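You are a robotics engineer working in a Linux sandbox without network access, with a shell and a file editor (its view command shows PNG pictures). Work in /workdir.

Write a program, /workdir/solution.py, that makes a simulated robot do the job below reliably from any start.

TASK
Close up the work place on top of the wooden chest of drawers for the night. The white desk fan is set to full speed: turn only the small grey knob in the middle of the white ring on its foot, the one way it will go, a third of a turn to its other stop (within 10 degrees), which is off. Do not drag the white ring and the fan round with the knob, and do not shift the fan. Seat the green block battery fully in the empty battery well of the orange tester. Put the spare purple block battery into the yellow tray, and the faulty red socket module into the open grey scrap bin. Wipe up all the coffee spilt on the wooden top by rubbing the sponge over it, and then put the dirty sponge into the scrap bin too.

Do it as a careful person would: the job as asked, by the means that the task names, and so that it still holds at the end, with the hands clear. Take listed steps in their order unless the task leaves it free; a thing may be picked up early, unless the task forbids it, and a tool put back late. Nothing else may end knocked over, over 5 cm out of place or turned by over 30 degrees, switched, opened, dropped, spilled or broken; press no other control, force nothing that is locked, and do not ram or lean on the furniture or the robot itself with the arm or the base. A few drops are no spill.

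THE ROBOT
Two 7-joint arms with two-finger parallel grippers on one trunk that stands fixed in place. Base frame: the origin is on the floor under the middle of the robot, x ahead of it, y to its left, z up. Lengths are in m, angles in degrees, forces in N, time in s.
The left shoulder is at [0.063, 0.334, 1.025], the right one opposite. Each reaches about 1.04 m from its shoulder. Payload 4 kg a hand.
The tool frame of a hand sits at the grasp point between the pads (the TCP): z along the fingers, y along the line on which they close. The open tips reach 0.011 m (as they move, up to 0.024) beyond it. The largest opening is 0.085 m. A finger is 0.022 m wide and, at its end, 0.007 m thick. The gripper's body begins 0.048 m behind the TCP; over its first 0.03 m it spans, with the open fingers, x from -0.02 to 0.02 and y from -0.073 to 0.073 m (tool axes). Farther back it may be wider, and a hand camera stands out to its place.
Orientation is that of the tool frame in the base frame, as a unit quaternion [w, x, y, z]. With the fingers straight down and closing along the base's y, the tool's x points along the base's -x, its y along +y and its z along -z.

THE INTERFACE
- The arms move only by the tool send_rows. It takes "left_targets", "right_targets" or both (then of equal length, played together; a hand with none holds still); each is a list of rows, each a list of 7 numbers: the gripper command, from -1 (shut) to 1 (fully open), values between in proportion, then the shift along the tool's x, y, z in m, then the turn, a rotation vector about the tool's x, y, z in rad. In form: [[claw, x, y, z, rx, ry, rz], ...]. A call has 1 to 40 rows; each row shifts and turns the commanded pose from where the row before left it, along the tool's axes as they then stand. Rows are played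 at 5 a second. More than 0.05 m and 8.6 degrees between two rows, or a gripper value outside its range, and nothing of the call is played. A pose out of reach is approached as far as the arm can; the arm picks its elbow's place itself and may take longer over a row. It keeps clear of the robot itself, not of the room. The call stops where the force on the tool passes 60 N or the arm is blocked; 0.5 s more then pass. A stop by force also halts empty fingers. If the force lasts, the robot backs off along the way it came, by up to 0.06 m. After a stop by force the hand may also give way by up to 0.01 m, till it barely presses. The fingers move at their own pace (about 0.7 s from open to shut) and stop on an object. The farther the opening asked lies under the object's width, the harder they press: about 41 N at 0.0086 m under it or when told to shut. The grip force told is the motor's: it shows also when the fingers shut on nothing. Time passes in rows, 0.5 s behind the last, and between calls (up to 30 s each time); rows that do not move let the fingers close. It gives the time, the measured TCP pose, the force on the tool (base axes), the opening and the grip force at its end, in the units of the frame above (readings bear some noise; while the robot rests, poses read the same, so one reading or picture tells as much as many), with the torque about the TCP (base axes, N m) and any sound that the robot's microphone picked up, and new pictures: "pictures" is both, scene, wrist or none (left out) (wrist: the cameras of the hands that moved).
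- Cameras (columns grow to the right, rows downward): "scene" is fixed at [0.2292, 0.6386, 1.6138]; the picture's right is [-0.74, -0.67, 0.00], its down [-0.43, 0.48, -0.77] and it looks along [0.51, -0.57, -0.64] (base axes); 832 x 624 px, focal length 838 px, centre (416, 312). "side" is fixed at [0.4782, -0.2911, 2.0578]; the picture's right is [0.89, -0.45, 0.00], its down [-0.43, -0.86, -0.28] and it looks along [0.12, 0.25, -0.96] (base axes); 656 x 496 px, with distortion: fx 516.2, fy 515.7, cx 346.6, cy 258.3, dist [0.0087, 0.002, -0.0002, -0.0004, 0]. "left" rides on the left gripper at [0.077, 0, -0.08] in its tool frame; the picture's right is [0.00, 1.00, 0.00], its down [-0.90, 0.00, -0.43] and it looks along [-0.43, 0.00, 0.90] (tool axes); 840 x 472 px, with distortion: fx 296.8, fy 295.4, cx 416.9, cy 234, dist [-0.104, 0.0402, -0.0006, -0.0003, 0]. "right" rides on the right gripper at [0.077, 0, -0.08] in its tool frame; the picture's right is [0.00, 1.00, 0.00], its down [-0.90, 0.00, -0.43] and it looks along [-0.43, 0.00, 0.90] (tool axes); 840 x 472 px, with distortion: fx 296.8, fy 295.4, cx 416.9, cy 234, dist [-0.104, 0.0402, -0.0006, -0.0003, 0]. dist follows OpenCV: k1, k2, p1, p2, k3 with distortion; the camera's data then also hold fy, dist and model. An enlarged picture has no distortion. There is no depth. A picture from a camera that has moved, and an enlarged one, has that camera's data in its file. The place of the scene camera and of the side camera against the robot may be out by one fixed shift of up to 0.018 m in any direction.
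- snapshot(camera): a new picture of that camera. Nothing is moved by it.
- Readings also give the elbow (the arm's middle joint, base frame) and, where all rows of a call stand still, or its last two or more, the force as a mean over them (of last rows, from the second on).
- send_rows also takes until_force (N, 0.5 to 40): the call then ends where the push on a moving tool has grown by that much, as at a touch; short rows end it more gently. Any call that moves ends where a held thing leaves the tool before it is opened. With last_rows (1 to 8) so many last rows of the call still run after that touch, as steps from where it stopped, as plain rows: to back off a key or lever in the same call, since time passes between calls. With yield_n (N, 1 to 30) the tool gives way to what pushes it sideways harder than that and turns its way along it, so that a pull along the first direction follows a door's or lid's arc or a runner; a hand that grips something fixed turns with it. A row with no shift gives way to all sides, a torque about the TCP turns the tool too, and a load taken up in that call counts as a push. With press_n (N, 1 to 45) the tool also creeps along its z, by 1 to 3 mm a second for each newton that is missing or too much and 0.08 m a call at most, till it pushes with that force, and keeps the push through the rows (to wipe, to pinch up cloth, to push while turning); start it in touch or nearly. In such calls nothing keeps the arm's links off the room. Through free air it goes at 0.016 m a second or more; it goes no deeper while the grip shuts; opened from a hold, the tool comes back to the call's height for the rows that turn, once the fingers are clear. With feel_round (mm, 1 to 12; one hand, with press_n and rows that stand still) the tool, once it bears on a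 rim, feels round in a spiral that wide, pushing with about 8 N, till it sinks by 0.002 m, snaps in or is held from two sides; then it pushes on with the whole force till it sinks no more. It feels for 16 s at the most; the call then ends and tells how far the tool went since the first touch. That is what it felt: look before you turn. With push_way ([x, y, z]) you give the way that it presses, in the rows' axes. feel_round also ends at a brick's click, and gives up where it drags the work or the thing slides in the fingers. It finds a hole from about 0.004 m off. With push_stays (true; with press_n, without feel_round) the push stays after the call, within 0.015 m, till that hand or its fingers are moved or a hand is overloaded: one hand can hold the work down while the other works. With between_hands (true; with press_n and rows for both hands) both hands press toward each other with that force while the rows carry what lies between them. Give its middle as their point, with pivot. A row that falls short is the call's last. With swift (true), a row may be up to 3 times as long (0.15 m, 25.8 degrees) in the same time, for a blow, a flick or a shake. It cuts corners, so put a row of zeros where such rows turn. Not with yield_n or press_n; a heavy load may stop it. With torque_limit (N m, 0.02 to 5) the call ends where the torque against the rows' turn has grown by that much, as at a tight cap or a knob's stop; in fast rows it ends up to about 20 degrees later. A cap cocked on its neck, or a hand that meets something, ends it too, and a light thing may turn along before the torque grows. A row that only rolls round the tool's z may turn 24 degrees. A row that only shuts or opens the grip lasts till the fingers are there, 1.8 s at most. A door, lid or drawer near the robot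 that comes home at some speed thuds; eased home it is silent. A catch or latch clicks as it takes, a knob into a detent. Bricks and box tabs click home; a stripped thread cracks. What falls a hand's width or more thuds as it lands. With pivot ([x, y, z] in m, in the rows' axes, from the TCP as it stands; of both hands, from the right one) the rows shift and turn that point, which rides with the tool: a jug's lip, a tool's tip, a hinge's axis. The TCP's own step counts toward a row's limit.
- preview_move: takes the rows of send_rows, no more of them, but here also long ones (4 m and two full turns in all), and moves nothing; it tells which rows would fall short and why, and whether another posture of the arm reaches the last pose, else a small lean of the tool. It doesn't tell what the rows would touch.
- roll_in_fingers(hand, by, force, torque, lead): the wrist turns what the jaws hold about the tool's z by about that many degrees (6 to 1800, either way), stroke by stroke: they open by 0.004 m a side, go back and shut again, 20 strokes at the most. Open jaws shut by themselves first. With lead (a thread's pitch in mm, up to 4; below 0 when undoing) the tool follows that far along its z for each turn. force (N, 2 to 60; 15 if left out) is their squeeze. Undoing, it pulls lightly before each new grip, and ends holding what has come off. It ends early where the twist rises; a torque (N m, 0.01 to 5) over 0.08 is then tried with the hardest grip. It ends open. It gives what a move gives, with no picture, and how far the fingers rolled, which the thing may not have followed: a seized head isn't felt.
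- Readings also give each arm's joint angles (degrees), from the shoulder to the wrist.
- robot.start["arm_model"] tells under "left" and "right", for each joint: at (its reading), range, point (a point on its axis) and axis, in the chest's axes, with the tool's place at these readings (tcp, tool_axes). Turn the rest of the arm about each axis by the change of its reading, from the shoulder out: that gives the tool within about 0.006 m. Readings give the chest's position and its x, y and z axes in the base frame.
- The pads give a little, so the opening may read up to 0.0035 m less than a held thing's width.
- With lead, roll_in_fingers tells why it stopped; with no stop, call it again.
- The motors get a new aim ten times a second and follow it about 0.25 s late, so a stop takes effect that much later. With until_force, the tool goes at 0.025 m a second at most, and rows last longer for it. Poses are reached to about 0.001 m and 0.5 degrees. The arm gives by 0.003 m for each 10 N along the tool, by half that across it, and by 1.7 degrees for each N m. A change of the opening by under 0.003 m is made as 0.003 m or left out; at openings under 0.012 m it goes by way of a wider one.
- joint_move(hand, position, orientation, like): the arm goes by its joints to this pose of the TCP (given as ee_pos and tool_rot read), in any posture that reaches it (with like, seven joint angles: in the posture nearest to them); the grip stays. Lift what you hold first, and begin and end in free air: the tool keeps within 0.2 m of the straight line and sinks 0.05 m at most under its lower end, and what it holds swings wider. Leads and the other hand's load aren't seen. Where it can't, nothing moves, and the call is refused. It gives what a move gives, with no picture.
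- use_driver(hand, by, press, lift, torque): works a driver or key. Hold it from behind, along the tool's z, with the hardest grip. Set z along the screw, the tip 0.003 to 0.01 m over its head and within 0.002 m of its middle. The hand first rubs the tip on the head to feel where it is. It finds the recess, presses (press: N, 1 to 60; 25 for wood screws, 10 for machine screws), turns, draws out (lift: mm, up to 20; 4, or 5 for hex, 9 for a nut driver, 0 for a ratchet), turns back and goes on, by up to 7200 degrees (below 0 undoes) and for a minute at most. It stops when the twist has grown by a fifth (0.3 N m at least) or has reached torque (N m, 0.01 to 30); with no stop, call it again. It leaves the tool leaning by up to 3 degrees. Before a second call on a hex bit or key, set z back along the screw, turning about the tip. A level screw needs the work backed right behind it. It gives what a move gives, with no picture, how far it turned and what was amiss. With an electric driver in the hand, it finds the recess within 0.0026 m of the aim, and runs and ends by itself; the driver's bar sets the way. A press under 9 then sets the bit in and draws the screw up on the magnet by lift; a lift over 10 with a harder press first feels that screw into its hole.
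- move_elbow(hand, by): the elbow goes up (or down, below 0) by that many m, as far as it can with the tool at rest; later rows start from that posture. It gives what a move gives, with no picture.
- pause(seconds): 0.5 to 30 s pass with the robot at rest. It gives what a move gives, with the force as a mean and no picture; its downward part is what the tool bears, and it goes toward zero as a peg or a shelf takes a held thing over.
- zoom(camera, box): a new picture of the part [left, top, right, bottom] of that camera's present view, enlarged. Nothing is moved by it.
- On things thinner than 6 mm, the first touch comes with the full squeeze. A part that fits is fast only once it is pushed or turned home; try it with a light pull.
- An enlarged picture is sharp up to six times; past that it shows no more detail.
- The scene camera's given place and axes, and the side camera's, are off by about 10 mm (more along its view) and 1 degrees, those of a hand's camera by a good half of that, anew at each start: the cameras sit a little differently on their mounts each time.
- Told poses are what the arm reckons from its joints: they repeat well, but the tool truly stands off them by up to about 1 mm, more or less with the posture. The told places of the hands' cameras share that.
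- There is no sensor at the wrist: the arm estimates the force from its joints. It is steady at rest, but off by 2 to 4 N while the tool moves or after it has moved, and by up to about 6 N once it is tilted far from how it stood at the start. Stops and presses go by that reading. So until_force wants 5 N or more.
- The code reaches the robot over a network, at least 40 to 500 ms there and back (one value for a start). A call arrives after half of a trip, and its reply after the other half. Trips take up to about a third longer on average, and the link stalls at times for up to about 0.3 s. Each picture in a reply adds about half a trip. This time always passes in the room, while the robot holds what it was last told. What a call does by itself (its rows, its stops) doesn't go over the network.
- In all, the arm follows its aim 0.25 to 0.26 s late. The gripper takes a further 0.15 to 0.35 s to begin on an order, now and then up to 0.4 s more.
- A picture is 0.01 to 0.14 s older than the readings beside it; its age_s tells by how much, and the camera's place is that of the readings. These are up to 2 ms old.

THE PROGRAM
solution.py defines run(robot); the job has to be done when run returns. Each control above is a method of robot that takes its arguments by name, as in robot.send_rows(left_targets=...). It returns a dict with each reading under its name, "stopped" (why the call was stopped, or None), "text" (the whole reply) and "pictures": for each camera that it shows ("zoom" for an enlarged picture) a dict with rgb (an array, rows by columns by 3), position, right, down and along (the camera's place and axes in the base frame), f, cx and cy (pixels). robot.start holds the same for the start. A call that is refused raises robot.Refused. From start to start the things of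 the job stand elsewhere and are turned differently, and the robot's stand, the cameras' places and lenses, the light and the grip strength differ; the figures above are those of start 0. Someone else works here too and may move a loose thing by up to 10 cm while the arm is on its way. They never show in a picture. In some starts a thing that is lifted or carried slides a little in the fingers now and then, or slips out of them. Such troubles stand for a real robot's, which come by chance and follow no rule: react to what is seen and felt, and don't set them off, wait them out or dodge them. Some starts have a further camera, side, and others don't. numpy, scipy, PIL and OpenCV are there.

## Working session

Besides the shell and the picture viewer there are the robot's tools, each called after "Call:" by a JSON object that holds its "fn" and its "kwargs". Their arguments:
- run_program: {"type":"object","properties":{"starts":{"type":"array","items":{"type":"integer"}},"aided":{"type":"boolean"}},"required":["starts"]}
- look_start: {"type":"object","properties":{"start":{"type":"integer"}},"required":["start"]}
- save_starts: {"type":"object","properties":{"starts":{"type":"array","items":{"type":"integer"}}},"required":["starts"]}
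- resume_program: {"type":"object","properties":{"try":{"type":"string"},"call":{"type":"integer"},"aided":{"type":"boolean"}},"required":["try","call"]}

Start 0 reads:
clock: 0.0
left_ee_pos: [0.3637, 0.0963, 1.156]
left_tool_rot: [0.0, 0.0, 1.0, 0.0]
left_wrist_force: [0.0, 0.0, 0.0]
left_wrist_torque: [0.0, 0.0, 0.0]
left_gripper_width: 0.0853
left_grip_force: 0.0
left_joint angles: [37.8, 9.6, 0.6, 75.7, -0.1, 94.7, 142.7]
left_elbow: [0.1189, 0.2912, 1.44]
right_ee_pos: [0.2969, -0.5876, 1.2079]
right_tool_rot: [0.0, 0.0, 1.0, 0.0]
right_wrist_force: [0.0, 0.0, 0.0]
right_wrist_torque: [0.0, 0.0, 0.0]
right_gripper_width: 0.0853
right_grip_force: 0.1
right_joint angles: [-33.5, 5.8, 16.6, 70.7, -1.7, 103.7, -130.4]
right_elbow: [0.0942, -0.359, 1.4431]
chest position: [0.0, 0.0, 1.0247]
chest axes: [[1.0, -0.0004, 0.0], [0.0004, 1.0, 0.0], [0.0, 0.0, 1.0]]
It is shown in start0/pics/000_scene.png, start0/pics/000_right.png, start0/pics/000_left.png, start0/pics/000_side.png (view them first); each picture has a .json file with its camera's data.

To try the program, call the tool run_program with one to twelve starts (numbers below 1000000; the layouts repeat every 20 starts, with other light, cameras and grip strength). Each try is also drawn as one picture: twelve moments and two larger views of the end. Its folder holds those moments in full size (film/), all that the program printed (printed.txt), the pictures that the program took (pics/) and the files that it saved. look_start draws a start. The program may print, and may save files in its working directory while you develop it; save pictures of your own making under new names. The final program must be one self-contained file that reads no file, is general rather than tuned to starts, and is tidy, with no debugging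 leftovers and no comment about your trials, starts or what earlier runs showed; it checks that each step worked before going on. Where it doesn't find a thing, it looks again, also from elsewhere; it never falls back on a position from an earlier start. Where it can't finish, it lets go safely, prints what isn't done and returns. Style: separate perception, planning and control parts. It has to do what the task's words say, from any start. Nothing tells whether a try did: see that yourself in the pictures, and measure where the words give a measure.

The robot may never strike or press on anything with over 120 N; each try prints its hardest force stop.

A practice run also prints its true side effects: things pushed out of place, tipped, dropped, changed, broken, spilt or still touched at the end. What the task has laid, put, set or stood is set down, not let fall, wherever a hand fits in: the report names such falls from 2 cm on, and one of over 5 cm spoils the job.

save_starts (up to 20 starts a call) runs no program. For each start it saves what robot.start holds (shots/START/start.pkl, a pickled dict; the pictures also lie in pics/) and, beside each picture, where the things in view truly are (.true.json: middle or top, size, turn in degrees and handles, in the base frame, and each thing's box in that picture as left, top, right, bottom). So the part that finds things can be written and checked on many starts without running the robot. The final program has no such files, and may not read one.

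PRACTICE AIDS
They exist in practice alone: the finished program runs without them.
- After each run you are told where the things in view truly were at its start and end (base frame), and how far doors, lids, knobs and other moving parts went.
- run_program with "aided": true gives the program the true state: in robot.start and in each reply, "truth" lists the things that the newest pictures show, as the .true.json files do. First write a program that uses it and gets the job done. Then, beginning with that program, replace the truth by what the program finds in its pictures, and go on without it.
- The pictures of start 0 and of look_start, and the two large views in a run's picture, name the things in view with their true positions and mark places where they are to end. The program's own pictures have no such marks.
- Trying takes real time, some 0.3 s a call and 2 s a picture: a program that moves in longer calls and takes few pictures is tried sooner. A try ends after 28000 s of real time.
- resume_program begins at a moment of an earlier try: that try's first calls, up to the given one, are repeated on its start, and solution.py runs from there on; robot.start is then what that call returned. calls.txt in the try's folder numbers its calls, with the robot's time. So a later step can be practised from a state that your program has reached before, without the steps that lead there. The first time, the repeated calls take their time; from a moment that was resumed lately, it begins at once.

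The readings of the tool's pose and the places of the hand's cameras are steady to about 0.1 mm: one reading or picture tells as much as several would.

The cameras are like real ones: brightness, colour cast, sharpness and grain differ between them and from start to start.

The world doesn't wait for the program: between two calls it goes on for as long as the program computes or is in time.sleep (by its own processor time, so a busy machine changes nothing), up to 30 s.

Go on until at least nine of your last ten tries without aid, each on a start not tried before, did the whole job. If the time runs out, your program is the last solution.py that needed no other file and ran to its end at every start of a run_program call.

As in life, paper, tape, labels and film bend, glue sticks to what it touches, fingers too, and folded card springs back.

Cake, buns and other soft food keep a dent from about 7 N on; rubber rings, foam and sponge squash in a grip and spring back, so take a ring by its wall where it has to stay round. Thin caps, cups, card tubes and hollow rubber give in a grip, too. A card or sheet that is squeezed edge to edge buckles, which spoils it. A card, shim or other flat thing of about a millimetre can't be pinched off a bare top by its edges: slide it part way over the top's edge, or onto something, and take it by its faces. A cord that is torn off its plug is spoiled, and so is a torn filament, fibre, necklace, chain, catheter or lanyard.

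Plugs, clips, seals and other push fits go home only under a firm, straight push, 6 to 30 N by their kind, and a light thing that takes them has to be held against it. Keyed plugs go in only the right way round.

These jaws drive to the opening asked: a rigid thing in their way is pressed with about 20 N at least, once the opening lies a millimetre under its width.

```bash
cd /workdir; ls -laR . | head -60; cat start0/pics/*.json; nproc; free -g; python3 -c "import cv2, numpy, scipy, PIL; print(cv2.__version__, numpy.__version__, scipy.__version__, PIL.__version__)"; pip list 2>/dev/null
```

```text
.:
total 16
drwxr-xr-x  4 agent agent 4096 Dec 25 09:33 .
drwxr-xr-x 22 root  root  4096 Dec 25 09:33 ..
drwxr-xr-x  2 agent agent 4096 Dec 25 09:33 pics
drwxr-xr-x  3 agent agent 4096 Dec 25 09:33 start0

./pics:
total 8
drwxr-xr-x 2 agent agent 4096 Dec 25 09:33 .
drwxr-xr-x 4 agent agent 4096 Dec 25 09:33 ..

./start0:
total 12
drwxr-xr-x 3 agent agent 4096 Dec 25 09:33 .
drwxr-xr-x 4 agent agent 4096 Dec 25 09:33 ..
drwxr-xr-x 2 agent agent 4096 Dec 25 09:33 pics

./start0/pics:
total 2484
drwxr-xr-x 2 agent agent   4096 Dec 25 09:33 .
drwxr-xr-x 3 agent agent   4096 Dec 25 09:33 ..
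-rw-r--r-- 1 agent agent    275 Jan  1  1970 000_left.json
-rw-r--r-- 1 agent agent 592024 Jan  1  1970 000_left.png
-rw-r--r-- 1 agent agent    275 Jan  1  1970 000_right.json
-rw-r--r-- 1 agent agent 623483 Jan  1  1970 000_right.png
-rw-r--r-- 1 agent agent    198 Jan  1  1970 000_scene.json
-rw-r--r-- 1 agent agent 738429 Jan  1  1970 000_scene.png
-rw-r--r-- 1 agent agent    277 Jan  1  1970 000_side.json
-rw-r--r-- 1 agent agent 555486 Jan  1  1970 000_side.png
{"position": [0.2861, 0.0967, 1.2359], "right": [0.0014, 1.0, 0.0004], "down": [0.9033, -0.0014, 0.4291], "along": [0.4291, -0.0003, -0.9033], "f": 296.8, "cx": 416.9, "cy": 234.0, "fy": 295.4, "dist": [-0.104, 0.0402, -0.0006, -0.0003, 0], "model": "radial", "age_s": 0.018}{"position": [0.2198, -0.5869, 1.2882], "right": [0.0014, 1.0, 0.0002], "down": [0.9034, -0.0013, 0.4288], "along": [0.4288, -0.0004, -0.9034], "f": 296.8, "cx": 416.9, "cy": 234.0, "fy": 295.4, "dist": [-0.104, 0.0402, -0.0006, -0.0003, 0], "model": "radial", "age_s": 0.03}{"position": [0.2292, 0.6386, 1.6138], "right": [-0.743, -0.6693, 0.0], "down": [-0.4289, 0.4761, -0.7677], "along": [0.5138, -0.5704, -0.6408], "f": 837.5, "cx": 416.0, "cy": 312.0, "age_s": 0.038}{"position": [0.4782, -0.2911, 2.0578], "right": [0.8944, -0.4473, 0.0], "down": [-0.4297, -0.8592, -0.2777], "along": [0.1242, 0.2484, -0.9607], "f": 516.2, "cx": 346.6, "cy": 258.3, "fy": 515.7, "dist": [0.0087, 0.002, -0.0002, -0.0004, 0], "model": "radial", "age_s": 0.029}2
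               total        used        free      shared  buff/cache   available
Mem:               3           0           3           0           0           3
Swap:              0           0           0
4.12.0 2.3.5 1.16.1 12.3.0
```

View /workdir/start0/pics/000_scene.png

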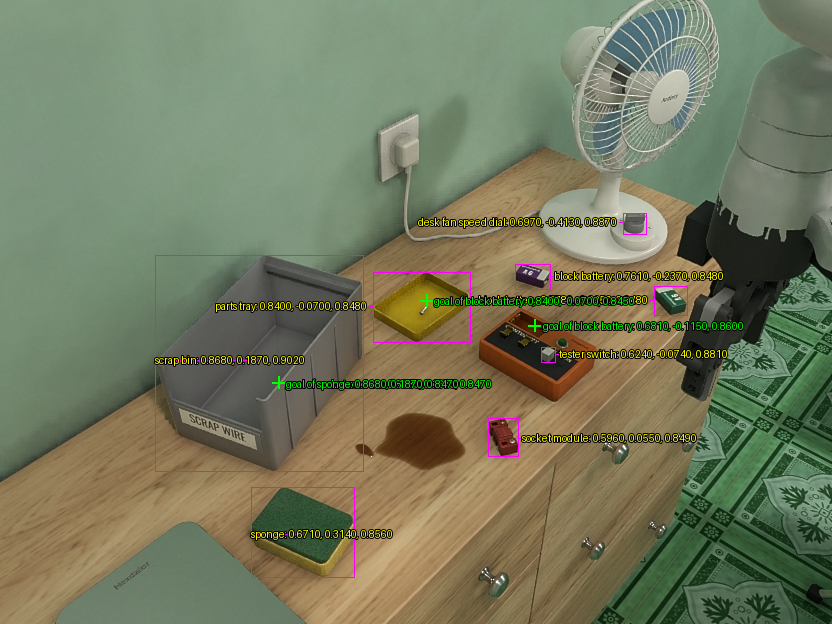

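View /workdir/start0/pics/000_right.png

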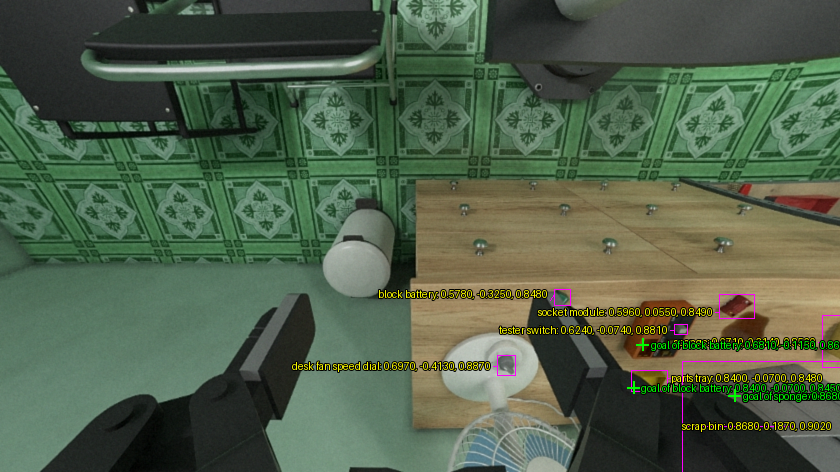

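View /workdir/start0/pics/000_left.png

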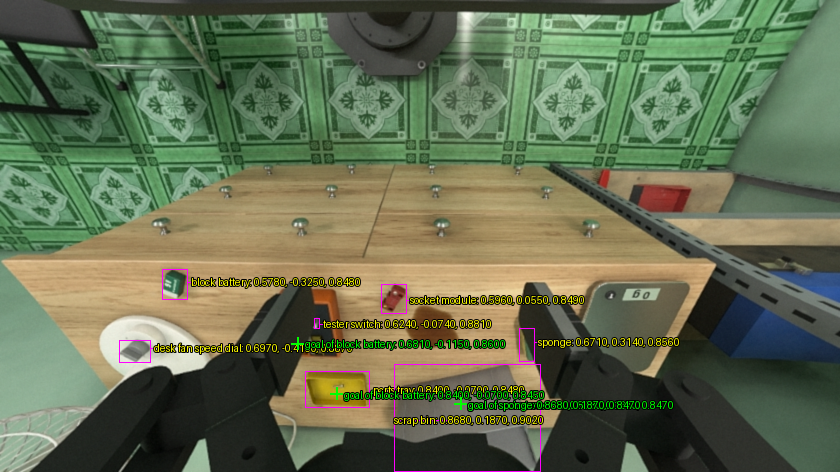

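View /workdir/start0/pics/000_side.png

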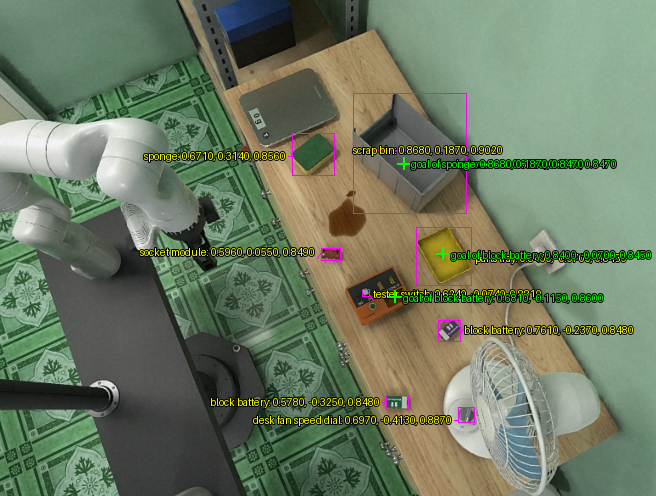

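Call:
{"fn": "save_starts", "kwargs": {"starts": [0,1,2,3,4,5,6,7,8,9,10,11,12,13,14,15,16,17,18,19]}}

```text
shots/0: start.pkl, pics/000_scene.true.json, pics/000_right.true.json, pics/000_left.true.json, pics/000_side.true.json
shots/1: start.pkl, pics/000_scene.true.json, pics/000_right.true.json, pics/000_left.true.json, pics/000_side.true.json
shots/2: start.pkl, pics/000_scene.true.json, pics/000_right.true.json, pics/000_left.true.json, pics/000_side.true.json
shots/3: start.pkl, pics/000_scene.true.json, pics/000_right.true.json, pics/000_left.true.json, pics/000_side.true.json
shots/4: start.pkl, pics/000_scene.true.json, pics/000_right.true.json, pics/000_left.true.json, pics/000_side.true.json
shots/5: start.pkl, pics/000_scene.true.json, pics/000_right.true.json, pics/000_left.true.json, pics/000_side.true.json
shots/6: start.pkl, pics/000_scene.true.json, pics/000_right.true.json, pics/000_left.true.json, pics/000_side.true.json
shots/7: start.pkl, pics/000_scene.true.json, pics/000_right.true.json, pics/000_left.true.json, pics/000_side.true.json
shots/8: start.pkl, pics/000_scene.true.json, pics/000_right.true.json, pics/000_left.true.json, pics/000_side.true.json
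shots/9: start.pkl, pics/000_scene.true.json, pics/000_right.true.json, pics/000_left.true.json, pics/000_side.true.json
shots/10: start.pkl, pics/000_scene.true.json, pics/000_right.true.json, pics/000_left.true.json, pics/000_side.true.json
shots/11: start.pkl, pics/000_scene.true.json, pics/000_right.true.json, pics/000_left.true.json, pics/000_side.true.json
shots/12: start.pkl, pics/000_scene.true.json, pics/000_right.true.json, pics/000_left.true.json, pics/000_side.true.json
shots/13: start.pkl, pics/000_scene.true.json, pics/000_right.true.json, pics/000_left.true.json, pics/000_side.true.json
shots/14: start.pkl, pics/000_scene.true.json, pics/000_right.true.json, pics/000_left.true.json, pics/000_side.true.json
shots/15: start.pkl, pics/000_scene.true.json, pics/000_right.true.json, pics/000_left.true.json, pics/000_side.true.json
shots/16: start.pkl, pics/000_scene.true.json, pics/000_right.true.json, pics/000_left.true.json, pics/000_side.true.json
shots/17: start.pkl, pics/000_scene.true.json, pics/000_right.true.json, pics/000_left.true.json, pics/000_side.true.json
shots/18: start.pkl, pics/000_scene.true.json, pics/000_right.true.json, pics/000_left.true.json, pics/000_side.true.json
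shots/19: start.pkl, pics/000_scene.true.json, pics/000_right.true.json, pics/000_left.true.json, pics/000_side.true.json
```

```bash
cd /workdir; ls -R shots/0; cat shots/0/pics/000_scene.true.json; echo; python3 -c "
import pickle, numpy as np
s=pickle.load(open('shots/0/start.pkl','rb'))
for k,v in s.items():
    if k=='pictures':
        for c,p in v.items():
            print(c,{kk:(vv if kk!='rgb' else vv.shape) for kk,vv in p.items()})
    else: print(k,v)
"
```

```text
shots/0:
pics
start.pkl

shots/0/pics:
000_left.json
000_left.png
000_left.true.json
000_right.json
000_right.png
000_right.true.json
000_scene.json
000_scene.png
000_scene.true.json
000_side.json
000_side.png
000_side.true.json
{"time_s": 0.0, "things": [{"name": "desk fan speed dial", "centre": [0.697, -0.413, 0.887], "handles": [[0.697, -0.413, 0.886]], "moves": "turns", "axis": [0.0, 0.0, -1.0], "pivot": [0.697, -0.413, 0.876], "now": 120.0, "shut_open": [0.0, 120.0], "box": [623, 213, 646, 234]}, {"name": "block battery", "centre": [0.578, -0.325, 0.848], "size": [0.048, 0.026, 0.017], "yaw": 152.0, "tilt": 0, "foot_top_z": [0.84, 0.857], "box": [654, 286, 687, 315]}, {"name": "battery well", "top": [0.681, -0.115, 0.86], "size": [0.05, 0.03], "yaw": 180.0}, {"name": "block battery", "centre": [0.761, -0.237, 0.848], "size": [0.048, 0.026, 0.017], "yaw": 14.0, "tilt": 0, "foot_top_z": [0.84, 0.857], "box": [515, 264, 550, 289]}, {"name": "parts tray", "centre": [0.84, -0.07, 0.848], "size": [0.12, 0.09, 0.016], "yaw": -90.0, "tilt": 0, "foot_top_z": [0.84, 0.856], "box": [373, 272, 470, 342]}, {"name": "socket module", "centre": [0.596, 0.055, 0.849], "size": [0.045, 0.022, 0.019], "yaw": -31.0, "tilt": 0, "foot_top_z": [0.84, 0.859], "box": [488, 418, 518, 456]}, {"name": "scrap bin", "centre":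 [0.868, 0.187, 0.902], "size": [0.15, 0.235, 0.125], "yaw": -162.0, "tilt": 0, "foot_top_z": [0.84, 0.965], "handles": [[0.833, 0.296, 0.905]], "box": [155, 255, 363, 471]}, {"name": "sponge", "centre": [0.671, 0.314, 0.856], "corners": [[0.636, 0.273, 0.843], [0.722, 0.297, 0.843], [0.706, 0.354, 0.843], [0.62, 0.331, 0.857]], "top_z": 0.872, "box": [251, 487, 354, 577]}, {"name": "tester switch", "centre": [0.624, -0.074, 0.881], "moves": "slides", "axis": [-1.0, 0.0, 0.0], "now": 0.0, "shut_open": [0.0, 0.016], "box": [541, 347, 555, 362]}]}
stopped None
text clock: 0.0
left_ee_pos: [0.3637, 0.0963, 1.156]
left_tool_rot: [0.0, 0.0, 1.0, 0.0]
left_wrist_force: [0.0, 0.0, 0.0]
left_wrist_torque: [0.0, 0.0, 0.0]
left_gripper_width: 0.0853
left_grip_force: 0.0
left_joint angles: [37.8, 9.6, 0.6, 75.7, -0.1, 94.7, 142.7]
left_elbow: [0.1189, 0.2912, 1.44]
right_ee_pos: [0.2969, -0.5876, 1.2079]
right_tool_rot: [0.0, 0.0, 1.0, 0.0]
right_wrist_force: [0.0, 0.0, 0.0]
right_wrist_torque: [0.0, 0.0, 0.0]
right_gripper_width: 0.0853
right_grip_force: 0.1
right_joint angles: [-33.5, 5.8, 16.6, 70.7, -1.7, 103.7, -130.4]
right_elbow: [0.0942, -0.359, 1.4431]
chest position: [0.0, 0.0, 1.0247]
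chest axes: [[1.0, -0.0004, 0.0], [0.0004, 1.0, 0.0], [0.0, 0.0, 1.0]]
clock 0.0
left_ee_pos [0.3637, 0.0963, 1.156]
left_tool_rot [0.0, 0.0, 1.0, 0.0]
left_wrist_force [0.0, 0.0, 0.0]
left_wrist_torque [0.0, 0.0, 0.0]
left_gripper_width 0.0853
left_grip_force 0.0
left_joint angles [37.8, 9.6, 0.6, 75.7, -0.1, 94.7, 142.7]
left_elbow [0.1189, 0.2912, 1.44]
right_ee_pos [0.2969, -0.5876, 1.2079]
right_tool_rot [0.0, 0.0, 1.0, 0.0]
right_wrist_force [0.0, 0.0, 0.0]
right_wrist_torque [0.0, 0.0, 0.0]
right_gripper_width 0.0853
right_grip_force 0.1
right_joint angles [-33.5, 5.8, 16.6, 70.7, -1.7, 103.7, -130.4]
right_elbow [0.0942, -0.359, 1.4431]
chest position [0.0, 0.0, 1.0247]
chest axes [[1.0, -0.0004, 0.0], [0.0004, 1.0, 0.0], [0.0, 0.0, 1.0]]
scene {'position': array([0.2292, 0.6386, 1.6138]), 'right': array([-0.743 , -0.6693,  0.    ]), 'down': array([-0.4289,  0.4761, -0.7677]), 'along': array([ 0.5138, -0.5704, -0.6408]), 'f': 837.5, 'cx': 416.0, 'cy': 312.0, 'age_s': 0.038, 'rgb': (624, 832, 3)}
right {'position': array([ 0.2198, -0.5869,  1.2882]), 'right': array([1.4e-03, 1.0e+00, 2.0e-04]), 'down': array([ 0.9034, -0.0013,  0.4288]), 'along': array([ 4.288e-01, -4.000e-04, -9.034e-01]), 'f': 296.8, 'cx': 416.9, 'cy': 234.0, 'fy': 295.4, 'dist': array([-0.104 ,  0.0402, -0.0006, -0.0003,  0.    ]), 'model': 'radial', 'age_s': 0.03, 'rgb': (472, 840, 3)}
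left {'position': array([0.2861, 0.0967, 1.2359]), 'right': array([1.4e-03, 1.0e+00, 4.0e-04]), 'down': array([ 0.9033, -0.0014,  0.4291]), 'along': array([ 4.291e-01, -3.000e-04, -9.033e-01]), 'f': 296.8, 'cx': 416.9, 'cy': 234.0, 'fy': 295.4, 'dist': array([-0.104 ,  0.0402, -0.0006, -0.0003,  0.    ]), 'model': 'radial', 'age_s': 0.018, 'rgb': (472, 840, 3)}
side {'position': array([ 0.4782, -0.2911,  2.0578]), 'right': array([ 0.8944, -0.4473,  0.    ]), 'down': array([-0.4297, -0.8592, -0.2777]), 'along': array([ 0.1242,  0.2484, -0.9607]), 'f': 516.2, 'cx': 346.6, 'cy': 258.3, 'fy': 515.7, 'dist': array([ 0.0087,  0.002 , -0.0002, -0.0004,  0.    ]), 'model': 'radial', 'age_s': 0.029, 'rgb': (496, 656, 3)}
arm_model {'left': {'at': [37.85, 9.56, 0.6, 75.75, -0.09, 94.72, 142.75], 'range': [[-175.0, 175.0], [-126.0, 126.0], [-175.0, 175.0], [2.0, 145.0], [-175.0, 175.0], [-117.0, 117.0], [-175.0, 175.0]], 'point': [[0.06, 0.33, -0.1284], [0.0633, 0.3342, 0.0], [0.0948, 0.3178, 0.2075], [0.1185, 0.2913, 0.4149], [0.28, 0.1605, 0.432], [0.3639, 0.0964, 0.4406], [0.3637, 0.0963, 0.2732]], 'axis': [[0.0, 0.0, -1.0], [0.6135, 0.7897, 0.0], [0.1311, -0.1019, 0.9861], [0.6054, 0.7959, 0.0017], [0.7932, -0.6035, 0.0819], [0.6055, 0.7958, 0.0001], [-0.0002, 0.0003, -1.0]], 'slides': [False, False, False, False, False, False, False], 'tcp': [0.3637, 0.0964, 0.1311], 'tool_axes': [[-1.0, 0.0002, 0.0002], [0.0002, 1.0, 0.0003], [-0.0002, 0.0003, -1.0]]}, 'right': {'at': [-33.45, 5.84, 16.63, 70.68, -1.72, 103.72, -130.41], 'range': [[-175.0, 175.0], [-126.0, 126.0], [-175.0, 175.0], [2.0, 145.0], [-175.0, 175.0], [-117.0, 117.0], [-175.0, 175.0]], 'point': [[0.06, -0.33, -0.1284], [0.057, -0.3345, 0.0], [0.0714, -0.3516, 0.2093], [0.0941, -0.3593, 0.4184], [0.2303, -0.5094, 0.4676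], [0.2971, -0.5877, 0.4927], [0.2972, -0.5875, 0.3253]], 'axis': [[0.0, 0.0, 1.0], [0.5512, 0.8343, 0.0], [-0.0849, 0.0561, -0.9948], [0.7658, 0.6424, -0.0291], [-0.6297, 0.7398, -0.2371], [0.7615, 0.6481, 0.0], [0.0001, -0.0001, 1.0]], 'slides': [False, False, False, False, False, False, False], 'tcp': [0.2972, -0.5875, 0.1832], 'tool_axes': [[-1.0, 0.0001, 0.0001], [0.0001, 1.0, 0.0001], [-0.0001, 0.0001, -1.0]]}}
```

```bash
cd /workdir; mkdir -p dev view; cat > dev/summ.py <<'E'
import json,pickle,numpy as np,glob
from PIL import Image
for i in range(20):
    s=pickle.load(open(f'shots/{i}/start.pkl','rb'))
    th={}
    for c in s['pictures']:
        t=json.load(open(f'shots/{i}/pics/000_{c}.true.json'))
        for x in t['things']:
            key=(x['name'],tuple(x.get('centre',x.get('top'))))
            th[key]=x
    print('---',i,list(s['pictures']),s['left_ee_pos'],s['right_ee_pos'],s['chest position'],s['pictures']['scene']['position'],s['pictures']['scene']['f'])
    for k,x in sorted(th.items()):
        print('   ',k[0],k[1],x.get('size',''),x.get('yaw',''),x.get('foot_top_z',''),x.get('axis',''),x.get('now',''),x.get('corners',''))
for g in range(5):
    im=Image.new('RGB',(832*2,624*2))
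    for j in range(4):
        s=pickle.load(open(f'shots/{g*4+j}/start.pkl','rb'))
        im.paste(Image.fromarray(s['pictures']['scene']['rgb']),((j%2)*832,(j//2)*624))
    im.save(f'view/scene_{g}.png')
E
python3 dev/summ.py
```

```text
--- 0 ['scene', 'right', 'left', 'side'] [0.3637, 0.0963, 1.156] [0.2969, -0.5876, 1.2079] [0.0, 0.0, 1.0247] [0.2292 0.6386 1.6138] 837.5
    battery well (0.681, -0.115, 0.86) [0.05, 0.03] 180.0    
    block battery (0.578, -0.325, 0.848) [0.048, 0.026, 0.017] 152.0 [0.84, 0.857]   
    block battery (0.761, -0.237, 0.848) [0.048, 0.026, 0.017] 14.0 [0.84, 0.857]   
    desk fan speed dial (0.697, -0.413, 0.887)    [0.0, 0.0, -1.0] 120.0 
    parts tray (0.84, -0.07, 0.848) [0.12, 0.09, 0.016] -90.0 [0.84, 0.856]   
    scrap bin (0.868, 0.187, 0.902) [0.15, 0.235, 0.125] -162.0 [0.84, 0.965]   
    socket module (0.596, 0.055, 0.849) [0.045, 0.022, 0.019] -31.0 [0.84, 0.859]   
    sponge (0.671, 0.314, 0.856)      [[0.636, 0.273, 0.843], [0.722, 0.297, 0.843], [0.706, 0.354, 0.843], [0.62, 0.331, 0.857]]
    tester switch (0.624, -0.074, 0.881)    [-1.0, 0.0, 0.0] 0.0 
--- 1 ['scene', 'right', 'left', 'side'] [0.3688, 0.0746, 1.156] [0.2902, -0.5914, 1.1561] [0.0001, 0.0001, 1.0248] [0.4399 0.6157 1.5814] 799.6
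    battery well (0.681, -0.165, 0.86) [0.05, 0.03] 180.0    
    block battery (0.622, -0.218, 0.848) [0.048, 0.026, 0.017] -5.0 [0.84, 0.857]   
    block battery (0.68, -0.055, 0.848) [0.048, 0.026, 0.017] 89.0 [0.84, 0.857]   
    desk fan speed dial (0.697, -0.463, 0.887)    [0.0, 0.0, -1.0] 120.0 
    parts tray (0.84, -0.12, 0.848) [0.12, 0.09, 0.016] -90.0 [0.84, 0.856]   
    scrap bin (0.865, 0.096, 0.902) [0.15, 0.235, 0.125] 105.0 [0.84, 0.965]   
    socket module (0.597, -0.026, 0.849) [0.045, 0.022, 0.019] 168.0 [0.84, 0.859]   
    sponge (0.599, 0.192, 0.856)      [[0.56, 0.154, 0.857], [0.649, 0.171, 0.869], [0.638, 0.23, 0.857], [0.549, 0.213, 0.843]]
    tester switch (0.624, -0.124, 0.881)    [-1.0, 0.0, 0.0] 0.0 
--- 2 ['scene', 'right', 'left', 'side'] [0.3477, 0.1437, 1.2147] [0.2931, -0.5848, 1.199] [-0.0001, 0.0, 1.0247] [0.3847 0.4373 1.861 ] 857.2
    battery well (0.731, -0.115, 0.86) [0.05, 0.03] 180.0    
    block battery (0.617, -0.373, 0.848) [0.048, 0.026, 0.017] -159.0 [0.84, 0.857]   
    block battery (0.778, -0.237, 0.848) [0.048, 0.026, 0.017] -23.0 [0.84, 0.857]   
    desk fan speed dial (0.747, -0.413, 0.887)    [0.0, 0.0, -1.0] 120.0 
    parts tray (0.89, -0.07, 0.848) [0.12, 0.09, 0.016] -90.0 [0.84, 0.856]   
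    scrap bin (0.916, 0.137, 0.902) [0.15, 0.235, 0.125] 4.0 [0.84, 0.965]   
    socket module (0.612, 0.055, 0.849) [0.045, 0.022, 0.019] -114.0 [0.84, 0.859]   
    sponge (0.629, 0.271, 0.856)      [[0.618, 0.218, 0.857], [0.674, 0.24, 0.843], [0.64, 0.324, 0.843], [0.585, 0.301, 0.843]]
--- 3 ['scene', 'right', 'left', 'side'] [0.3679, 0.0776, 1.1561] [0.2813, -0.6012, 1.1925] [0.0002, -0.0001, 1.0249] [0.4517 0.6903 1.5883] 824.9
    battery well (0.681, -0.115, 0.86) [0.05, 0.03] 180.0    
    block battery (0.581, -0.347, 0.848) [0.048, 0.026, 0.017] 107.0 [0.84, 0.857]   
    block battery (0.735, -0.219, 0.848) [0.048, 0.026, 0.017] -91.0 [0.84, 0.857]   
    continuity tester (0.65, -0.09, 0.861) [0.13, 0.096, 0.043] 180.0 [0.84, 0.883]   
    desk fan speed dial (0.697, -0.413, 0.887)    [0.0, 0.0, -1.0] 120.0 
    parts tray (0.84, -0.07, 0.848) [0.12, 0.09, 0.016] -90.0 [0.84, 0.856]   
    scrap bin (0.917, 0.126, 0.902) [0.15, 0.235, 0.125] 179.0 [0.84, 0.965]   
    socket module (0.795, -0.21, 0.849) [0.045, 0.022, 0.019] -90.0 [0.84, 0.859]   
    sponge (0.685, 0.247, 0.856)      [[0.672, 0.194, 0.843], [0.738, 0.254, 0.843], [0.698, 0.299, 0.843], [0.632, 0.239, 0.869]]
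    tester switch (0.624, -0.074, 0.881)    [-1.0, 0.0, 0.0] 0.0 
--- 4 ['scene', 'right', 'left', 'side'] [0.3664, 0.0857, 1.156] [0.2946, -0.5882, 1.1562] [0.0002, 0.0001, 1.0248] [0.453  0.634  1.7005] 811.5
    battery well (0.681, -0.115, 0.86) [0.05, 0.03] 180.0    
    block battery (0.582, -0.229, 0.848) [0.048, 0.026, 0.017] 175.0 [0.84, 0.857]   
    block battery (0.661, -0.205, 0.848) [0.048, 0.026, 0.017] 170.0 [0.84, 0.857]   
    continuity tester (0.65, -0.09, 0.861) [0.13, 0.096, 0.043] 180.0 [0.84, 0.883]   
    desk fan speed dial (0.697, -0.413, 0.887)    [0.0, 0.0, -1.0] 120.0 
    parts tray (0.84, -0.07, 0.848) [0.12, 0.09, 0.016] -90.0 [0.84, 0.856]   
    scrap bin (0.865, 0.145, 0.902) [0.15, 0.235, 0.125] -98.0 [0.84, 0.965]   
    socket module (0.68, 0.028, 0.849) [0.045, 0.022, 0.019] -158.0 [0.84, 0.859]   
    sponge (0.58, 0.284, 0.856)      [[0.582, 0.23, 0.869], [0.63, 0.265, 0.843], [0.578, 0.338, 0.843], [0.53, 0.303, 0.857]]
    tester switch (0.624, -0.074, 0.881)    [-1.0, 0.0, 0.0] 0.0 
--- 5 ['scene', 'right', 'left', 'side'] [0.3589, 0.113, 1.1558] [0.3458, -0.1464, 1.2237] [-0.0, -0.0, 1.0248] [ 0.2688 -0.8102  1.9526] 857.2
    battery well (0.681, -0.065, 0.86) [0.05, 0.03] 180.0    
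    block battery (0.588, -0.263, 0.848) [0.048, 0.026, 0.017] 76.0 [0.84, 0.857]   
    block battery (0.589, -0.164, 0.848) [0.048, 0.026, 0.017] -137.0 [0.84, 0.857]   
    continuity tester (0.65, -0.04, 0.861) [0.13, 0.096, 0.043] 180.0 [0.84, 0.883]   
    desk fan speed dial (0.697, -0.363, 0.887)    [0.0, 0.0, -1.0] 120.0 
    parts tray (0.84, -0.02, 0.848) [0.12, 0.09, 0.016] -90.0 [0.84, 0.856]   
    scrap bin (0.85, 0.251, 0.902) [0.15, 0.235, 0.125] -25.0 [0.84, 0.965]   
    socket module (0.622, 0.082, 0.849) [0.045, 0.022, 0.019] -177.0 [0.84, 0.859]   
    sponge (0.661, 0.304, 0.856)      [[0.653, 0.25, 0.843], [0.713, 0.317, 0.843], [0.669, 0.357, 0.843], [0.609, 0.29, 0.869]]
    tester switch (0.624, -0.024, 0.881)    [-1.0, 0.0, 0.0] 0.0 
--- 6 ['scene', 'right', 'left', 'side'] [0.3573, 0.1175, 1.1561] [0.2792, -0.598, 1.1567] [-0.0001, 0.0001, 1.0247] [0.3599 0.3959 1.906 ] 844.6
    battery well (0.731, -0.115, 0.86) [0.05, 0.03] 180.0    
    block battery (0.609, -0.237, 0.848) [0.048, 0.026, 0.017] -55.0 [0.84, 0.857]   
    block battery (0.615, -0.35, 0.848) [0.048, 0.026, 0.017] 5.0 [0.84, 0.857]   
    desk fan speed dial (0.747, -0.413, 0.887)    [0.0, 0.0, -1.0] 120.0 
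    parts tray (0.89, -0.07, 0.848) [0.12, 0.09, 0.016] -90.0 [0.84, 0.856]   
    scrap bin (0.956, 0.163, 0.902) [0.15, 0.235, 0.125] 177.0 [0.84, 0.965]   
    socket module (0.758, -0.201, 0.849) [0.045, 0.022, 0.019] 77.0 [0.84, 0.859]   
    sponge (0.664, 0.292, 0.856)      [[0.649, 0.24, 0.843], [0.706, 0.258, 0.857], [0.679, 0.344, 0.869], [0.622, 0.326, 0.843]]
--- 7 ['scene', 'right', 'left', 'side'] [0.3613, 0.1051, 1.156] [0.3046, -0.58, 1.1562] [-0.0002, 0.0002, 1.0247] [0.1481 0.9125 1.7836] 857.2
    battery well (0.681, -0.115, 0.86) [0.05, 0.03] 180.0    
    block battery (0.727, -0.006, 0.848) [0.048, 0.026, 0.017] 6.0 [0.84, 0.857]   
    block battery (0.799, -0.232, 0.848) [0.048, 0.026, 0.017] -121.0 [0.84, 0.857]   
    desk fan speed dial (0.697, -0.413, 0.887)    [0.0, 0.0, -1.0] 120.0 
    parts tray (0.84, -0.07, 0.848) [0.12, 0.09, 0.016] -90.0 [0.84, 0.856]   
    scrap bin (0.903, 0.165, 0.902) [0.15, 0.235, 0.125] -170.0 [0.84, 0.965]   
    socket module (0.658, -0.004, 0.849) [0.045, 0.022, 0.019] 32.0 [0.84, 0.859]   
    sponge (0.629, 0.306, 0.856)      [[0.587, 0.272, 0.843], [0.677, 0.28, 0.843], [0.671, 0.34, 0.843], [0.582, 0.331, 0.869]]
    tester switch (0.624, -0.074, 0.881)    [-1.0, 0.0, 0.0] 0.0 
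--- 8 ['scene', 'right', 'left', 'side'] [0.3613, 0.1056, 1.1557] [0.2898, -0.5925, 1.1559] [-0.0, -0.0, 1.0247] [0.5195 0.5194 1.8638] 784.6
    battery well (0.681, -0.115, 0.86) [0.05, 0.03] 180.0    
    block battery (0.656, -0.235, 0.848) [0.048, 0.026, 0.017] -17.0 [0.84, 0.857]   
    block battery (0.783, -0.223, 0.848) [0.048, 0.026, 0.017] 128.0 [0.84, 0.857]   
    desk fan speed dial (0.697, -0.413, 0.887)    [0.0, 0.0, -1.0] 120.0 
    parts tray (0.84, -0.07, 0.848) [0.12, 0.09, 0.016] -90.0 [0.84, 0.856]   
    scrap bin (0.868, 0.157, 0.902) [0.15, 0.235, 0.125] -81.0 [0.84, 0.965]   
    socket module (0.743, -0.136, 0.849) [0.045, 0.022, 0.019] 81.0 [0.84, 0.859]   
    sponge (0.619, 0.32, 0.856)      [[0.593, 0.273, 0.843], [0.653, 0.278, 0.857], [0.645, 0.367, 0.869], [0.585, 0.362, 0.843]]
    tester switch (0.624, -0.074, 0.881)    [-1.0, 0.0, 0.0] 0.0 
--- 9 ['scene', 'right', 'left', 'side'] [0.3578, 0.1163, 1.1557] [0.3599, -0.1076, 1.2048] [-0.0002, 0.0001, 1.0247] [0.7949 0.6061 1.7289] 606.6
    battery well (0.681, -0.065, 0.86) [0.05, 0.03] 180.0    
    block battery (0.639, -0.133, 0.848) [0.048, 0.026, 0.017] 117.0 [0.84, 0.857]   
    block battery (0.762, -0.178, 0.848) [0.048, 0.026, 0.017] 24.0 [0.84, 0.857]   
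    continuity tester (0.65, -0.04, 0.861) [0.13, 0.096, 0.043] 180.0 [0.84, 0.883]   
    desk fan speed dial (0.697, -0.363, 0.887)    [0.0, 0.0, -1.0] 120.0 
    parts tray (0.84, -0.02, 0.848) [0.12, 0.09, 0.016] -90.0 [0.84, 0.856]   
    scrap bin (0.828, 0.271, 0.902) [0.15, 0.235, 0.125] -176.0 [0.84, 0.965]   
    socket module (0.575, 0.092, 0.849) [0.045, 0.022, 0.019] -80.0 [0.84, 0.859]   
    sponge (0.604, 0.285, 0.856)      [[0.643, 0.248, 0.843], [0.653, 0.307, 0.857], [0.565, 0.322, 0.869], [0.555, 0.263, 0.843]]
    tester switch (0.624, -0.024, 0.881)    [-1.0, 0.0, 0.0] 0.0 
--- 10 ['scene', 'right', 'left', 'side'] [0.3594, 0.1124, 1.1559] [0.307, -0.5778, 1.1568] [0.0001, 0.0, 1.0247] [0.5798 0.4811 1.8623] 821.2
    battery well (0.731, -0.115, 0.86) [0.05, 0.03] 180.0    
    block battery (0.616, -0.376, 0.848) [0.048, 0.026, 0.017] -53.0 [0.84, 0.857]   
    block battery (0.633, 0.011, 0.848) [0.048, 0.026, 0.017] 98.0 [0.84, 0.857]   
    desk fan speed dial (0.747, -0.413, 0.887)    [0.0, 0.0, -1.0] 120.0 
    parts tray (0.89, -0.07, 0.848) [0.12, 0.09, 0.016] -90.0 [0.84, 0.856]   
    scrap bin (0.93, 0.21, 0.902) [0.15, 0.235, 0.125] 180.0 [0.84, 0.965]   
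    socket module (0.812, 0.146, 0.849) [0.045, 0.022, 0.019] -151.0 [0.84, 0.859]   
    sponge (0.643, 0.263, 0.856)      [[0.679, 0.222, 0.857], [0.694, 0.28, 0.843], [0.608, 0.303, 0.843], [0.592, 0.245, 0.843]]
--- 11 ['scene', 'right', 'left', 'side'] [0.4243, 0.177, 1.1556] [0.2923, -0.5889, 1.156] [0.0, 0.0001, 1.0247] [0.8112 0.4356 1.8361] 519.7
    battery well (0.681, -0.115, 0.86) [0.05, 0.03] 180.0    
    block battery (0.594, -0.37, 0.848) [0.048, 0.026, 0.017] 77.0 [0.84, 0.857]   
    block battery (0.634, 0.004, 0.848) [0.048, 0.026, 0.017] 103.0 [0.84, 0.857]   
    desk fan speed dial (0.697, -0.413, 0.887)    [0.0, 0.0, -1.0] 120.0 
    kitchen scale tare button (0.584, 0.415, 0.859)    [0.0, 0.0, -1.0] -0.0 
    parts tray (0.84, -0.07, 0.848) [0.12, 0.09, 0.016] -90.0 [0.84, 0.856]   
    scrap bin (0.88, 0.132, 0.902) [0.15, 0.235, 0.125] 174.0 [0.84, 0.965]   
    socket module (0.58, -0.002, 0.849) [0.045, 0.022, 0.019] -125.0 [0.84, 0.859]   
    sponge (0.652, 0.239, 0.856)      [[0.649, 0.185, 0.843], [0.701, 0.215, 0.843], [0.655, 0.292, 0.857], [0.604, 0.262, 0.843]]
    tester switch (0.624, -0.074, 0.881)    [-1.0, 0.0, 0.0] 0.0 
--- 12 ['scene', 'right', 'left', 'side'] [0.3611, 0.1044, 1.1558] [0.3376, -0.1655, 1.1867] [0.0001, -0.0001, 1.0249] [0.4943 0.4298 1.8016] 827.0
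    battery well (0.681, -0.165, 0.86) [0.05, 0.03] 180.0    
    block battery (0.562, -0.367, 0.848) [0.048, 0.026, 0.017] -15.0 [0.84, 0.857]   
    block battery (0.676, -0.258, 0.848) [0.048, 0.026, 0.017] 154.0 [0.84, 0.857]   
    desk fan speed dial (0.697, -0.463, 0.887)    [0.0, 0.0, -1.0] 120.0 
    parts tray (0.84, -0.12, 0.848) [0.12, 0.09, 0.016] -90.0 [0.84, 0.856]   
    scrap bin (0.92, 0.144, 0.902) [0.15, 0.235, 0.125] 0.0 [0.84, 0.965]   
    socket module (0.76, -0.059, 0.849) [0.045, 0.022, 0.019] 53.0 [0.84, 0.859]   
    sponge (0.669, 0.204, 0.856)      [[0.657, 0.151, 0.857], [0.713, 0.173, 0.843], [0.681, 0.257, 0.843], [0.625, 0.235, 0.843]]
    tester switch (0.624, -0.124, 0.881)    [-1.0, 0.0, 0.0] 0.0 
--- 13 ['scene', 'right', 'left', 'side'] [0.333, 0.1757, 1.1882] [0.4175, -0.1923, 1.156] [0.0, 0.0, 1.0247] [0.7853 0.8646 1.9638] 857.2
    battery well (0.681, -0.065, 0.86) [0.05, 0.03] 180.0    
    block battery (0.668, -0.175, 0.848) [0.048, 0.026, 0.017] -19.0 [0.84, 0.857]   
    block battery (0.742, -0.187, 0.848) [0.048, 0.026, 0.017] -18.0 [0.84, 0.857]   
    continuity tester (0.65, -0.04, 0.861) [0.13, 0.096, 0.043] 180.0 [0.84, 0.883]   
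    desk fan (0.765, -0.382, 1.039) [0.268, 0.22, 0.399] -105.0 [0.84, 1.239]   
    desk fan speed dial (0.697, -0.363, 0.887)    [0.0, 0.0, -1.0] 120.0 
    desk fan vanes (0.724, -0.371, 1.105)    [0.97, -0.26, 0.0] 48481.4 
    parts tray (0.84, -0.02, 0.848) [0.12, 0.09, 0.016] -90.0 [0.84, 0.856]   
    scrap bin (0.868, 0.231, 0.902) [0.15, 0.235, 0.125] -6.0 [0.84, 0.965]   
    socket module (0.655, 0.079, 0.849) [0.045, 0.022, 0.019] 106.0 [0.84, 0.859]   
    sponge (0.687, 0.357, 0.856)      [[0.653, 0.315, 0.857], [0.739, 0.341, 0.869], [0.722, 0.398, 0.857], [0.636, 0.373, 0.843]]
    tester switch (0.624, -0.024, 0.881)    [-1.0, 0.0, 0.0] 0.0 
--- 14 ['scene', 'right', 'left', 'side'] [0.3643, 0.0943, 1.1562] [0.3411, -0.1586, 1.2304] [-0.0, 0.0001, 1.0249] [0.2002 0.5807 1.6665] 852.6
    battery well (0.731, -0.115, 0.86) [0.05, 0.03] 180.0    
    block battery (0.621, -0.286, 0.848) [0.048, 0.026, 0.017] -155.0 [0.84, 0.857]   
    block battery (0.734, -0.225, 0.848) [0.048, 0.026, 0.017] -4.0 [0.84, 0.857]   
    desk fan speed dial (0.747, -0.413, 0.887)    [0.0, 0.0, -1.0] 120.0 
    parts tray (0.89, -0.07, 0.848) [0.12, 0.09, 0.016] -90.0 [0.84, 0.856]   
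    scrap bin (0.95, 0.277, 0.902) [0.15, 0.235, 0.125] -11.0 [0.84, 0.965]   
    socket module (0.704, 0.026, 0.849) [0.045, 0.022, 0.019] 118.0 [0.84, 0.859]   
    sponge (0.665, 0.315, 0.856)      [[0.697, 0.271, 0.843], [0.717, 0.328, 0.843], [0.633, 0.358, 0.857], [0.613, 0.302, 0.843]]
    tester switch (0.674, -0.074, 0.881)    [-1.0, 0.0, 0.0] 0.0 
--- 15 ['scene', 'right', 'left', 'side'] [0.3587, 0.1129, 1.1791] [0.2976, -0.5867, 1.2015] [0.0001, 0.0001, 1.0248] [0.7922 0.5572 1.788 ] 526.0
    battery well (0.681, -0.115, 0.86) [0.05, 0.03] 180.0    
    block battery (0.562, -0.379, 0.848) [0.048, 0.026, 0.017] -86.0 [0.84, 0.857]   
    block battery (0.737, -0.224, 0.848) [0.048, 0.026, 0.017] 168.0 [0.84, 0.857]   
    desk fan speed dial (0.697, -0.413, 0.887)    [0.0, 0.0, -1.0] 120.0 
    parts tray (0.84, -0.07, 0.848) [0.12, 0.09, 0.016] -90.0 [0.84, 0.856]   
    scrap bin (0.849, 0.175, 0.902) [0.15, 0.235, 0.125] -13.0 [0.84, 0.965]   
    socket module (0.597, 0.179, 0.849) [0.045, 0.022, 0.019] 106.0 [0.84, 0.859]   
    sponge (0.685, 0.294, 0.856)      [[0.669, 0.242, 0.869], [0.727, 0.26, 0.843], [0.701, 0.345, 0.843], [0.643, 0.328, 0.857]]
    tester switch (0.624, -0.074, 0.881)    [-1.0, 0.0, 0.0] 0.0 
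--- 16 ['scene', 'right', 'left', 'side'] [0.3535, 0.131, 1.156] [0.4064, -0.2148, 1.1568] [0.0, -0.0002, 1.0248] [0.6542 0.563  1.763 ] 709.3
    battery well (0.681, -0.115, 0.86) [0.05, 0.03] 180.0    
    block battery (0.579, -0.288, 0.848) [0.048, 0.026, 0.017] -99.0 [0.84, 0.857]   
    block battery (0.703, -0.209, 0.848) [0.048, 0.026, 0.017] 9.0 [0.84, 0.857]   
    continuity tester (0.65, -0.09, 0.861) [0.13, 0.096, 0.043] 180.0 [0.84, 0.883]   
    desk fan speed dial (0.697, -0.413, 0.887)    [0.0, 0.0, -1.0] 120.0 
    desk fan vanes (0.725, -0.421, 1.105)    [0.97, -0.26, 0.0] 47511.9 
    parts tray (0.84, -0.07, 0.848) [0.12, 0.09, 0.016] -90.0 [0.84, 0.856]   
    scrap bin (0.892, 0.216, 0.902) [0.15, 0.235, 0.125] 3.0 [0.84, 0.965]   
    socket module (0.839, 0.035, 0.849) [0.045, 0.022, 0.019] 44.0 [0.84, 0.859]   
    sponge (0.668, 0.289, 0.856)      [[0.708, 0.253, 0.857], [0.717, 0.312, 0.843], [0.628, 0.325, 0.843], [0.619, 0.266, 0.843]]
    tester switch (0.624, -0.074, 0.881)    [-1.0, 0.0, 0.0] 0.0 
--- 17 ['scene', 'right', 'left', 'side'] [0.3653, 0.0907, 1.1559] [0.289, -0.5945, 1.1948] [0.0, -0.0001, 1.0248] [ 0.3942 -0.8331  1.7525] 614.2
    battery well (0.681, -0.115, 0.86) [0.05, 0.03] 180.0    
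    block battery (0.562, -0.359, 0.848) [0.048, 0.026, 0.017] 66.0 [0.84, 0.857]   
    block battery (0.59, -0.29, 0.848) [0.048, 0.026, 0.017] -103.0 [0.84, 0.857]   
    continuity tester (0.65, -0.09, 0.861) [0.13, 0.096, 0.043] 180.0 [0.84, 0.883]   
    desk fan speed dial (0.697, -0.413, 0.887)    [0.0, 0.0, -1.0] 120.0 
    parts tray (0.84, -0.07, 0.848) [0.12, 0.09, 0.016] -90.0 [0.84, 0.856]   
    scrap bin (0.884, 0.142, 0.902) [0.15, 0.235, 0.125] -173.0 [0.84, 0.965]   
    socket module (0.566, 0.066, 0.849) [0.045, 0.022, 0.019] -32.0 [0.84, 0.859]   
    sponge (0.621, 0.285, 0.856)      [[0.605, 0.234, 0.869], [0.662, 0.251, 0.857], [0.637, 0.336, 0.843], [0.58, 0.319, 0.857]]
    tester switch (0.624, -0.074, 0.881)    [-1.0, 0.0, 0.0] 0.0 
--- 18 ['scene', 'right', 'left', 'side'] [0.3702, 0.0661, 1.1559] [0.2776, -0.6043, 1.2089] [0.0, -0.0, 1.025] [0.8328 0.3857 1.8625] 504.9
    battery well (0.681, -0.165, 0.86) [0.05, 0.03] 180.0    
    block battery (0.599, -0.277, 0.848) [0.048, 0.026, 0.017] -121.0 [0.84, 0.857]   
    block battery (0.681, -0.264, 0.848) [0.048, 0.026, 0.017] 49.0 [0.84, 0.857]   
    desk fan speed dial (0.697, -0.463, 0.887)    [0.0, 0.0, -1.0] 120.0 
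    parts tray (0.84, -0.12, 0.848) [0.12, 0.09, 0.016] -90.0 [0.84, 0.856]   
    scrap bin (0.815, 0.131, 0.902) [0.15, 0.235, 0.125] 1.0 [0.84, 0.965]   
    socket module (0.754, -0.139, 0.849) [0.045, 0.022, 0.019] 89.0 [0.84, 0.859]   
    sponge (0.624, 0.26, 0.856)      [[0.645, 0.21, 0.843], [0.662, 0.298, 0.843], [0.603, 0.309, 0.843], [0.586, 0.221, 0.857]]
    tester switch (0.624, -0.124, 0.881)    [-1.0, 0.0, 0.0] 0.0 
--- 19 ['scene', 'right', 'left', 'side'] [0.3684, 0.0748, 1.1557] [0.2857, -0.5969, 1.156] [-0.0, 0.0001, 1.0249] [ 0.2287 -0.9106  1.5689] 794.5
    battery well (0.681, -0.165, 0.86) [0.05, 0.03] 180.0    
    block battery (0.571, -0.319, 0.848) [0.048, 0.026, 0.017] -153.0 [0.84, 0.857]   
    block battery (0.633, -0.25, 0.848) [0.048, 0.026, 0.017] 88.0 [0.84, 0.857]   
    desk fan speed dial (0.697, -0.463, 0.887)    [0.0, 0.0, -1.0] 120.0 
    parts tray (0.84, -0.12, 0.848) [0.12, 0.09, 0.016] -90.0 [0.84, 0.856]   
    scrap bin (0.908, 0.217, 0.902) [0.15, 0.235, 0.125] -5.0 [0.84, 0.965]   
    socket module (0.946, -0.032, 0.849) [0.045, 0.022, 0.019] 142.0 [0.84, 0.859]   
    sponge (0.634, 0.243, 0.856)      [[0.607, 0.196, 0.843], [0.667, 0.2, 0.843], [0.662, 0.289, 0.857], [0.602, 0.286, 0.843]]
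    tester switch (0.624, -0.124, 0.881)    [-1.0, 0.0, 0.0] 0.0 
```

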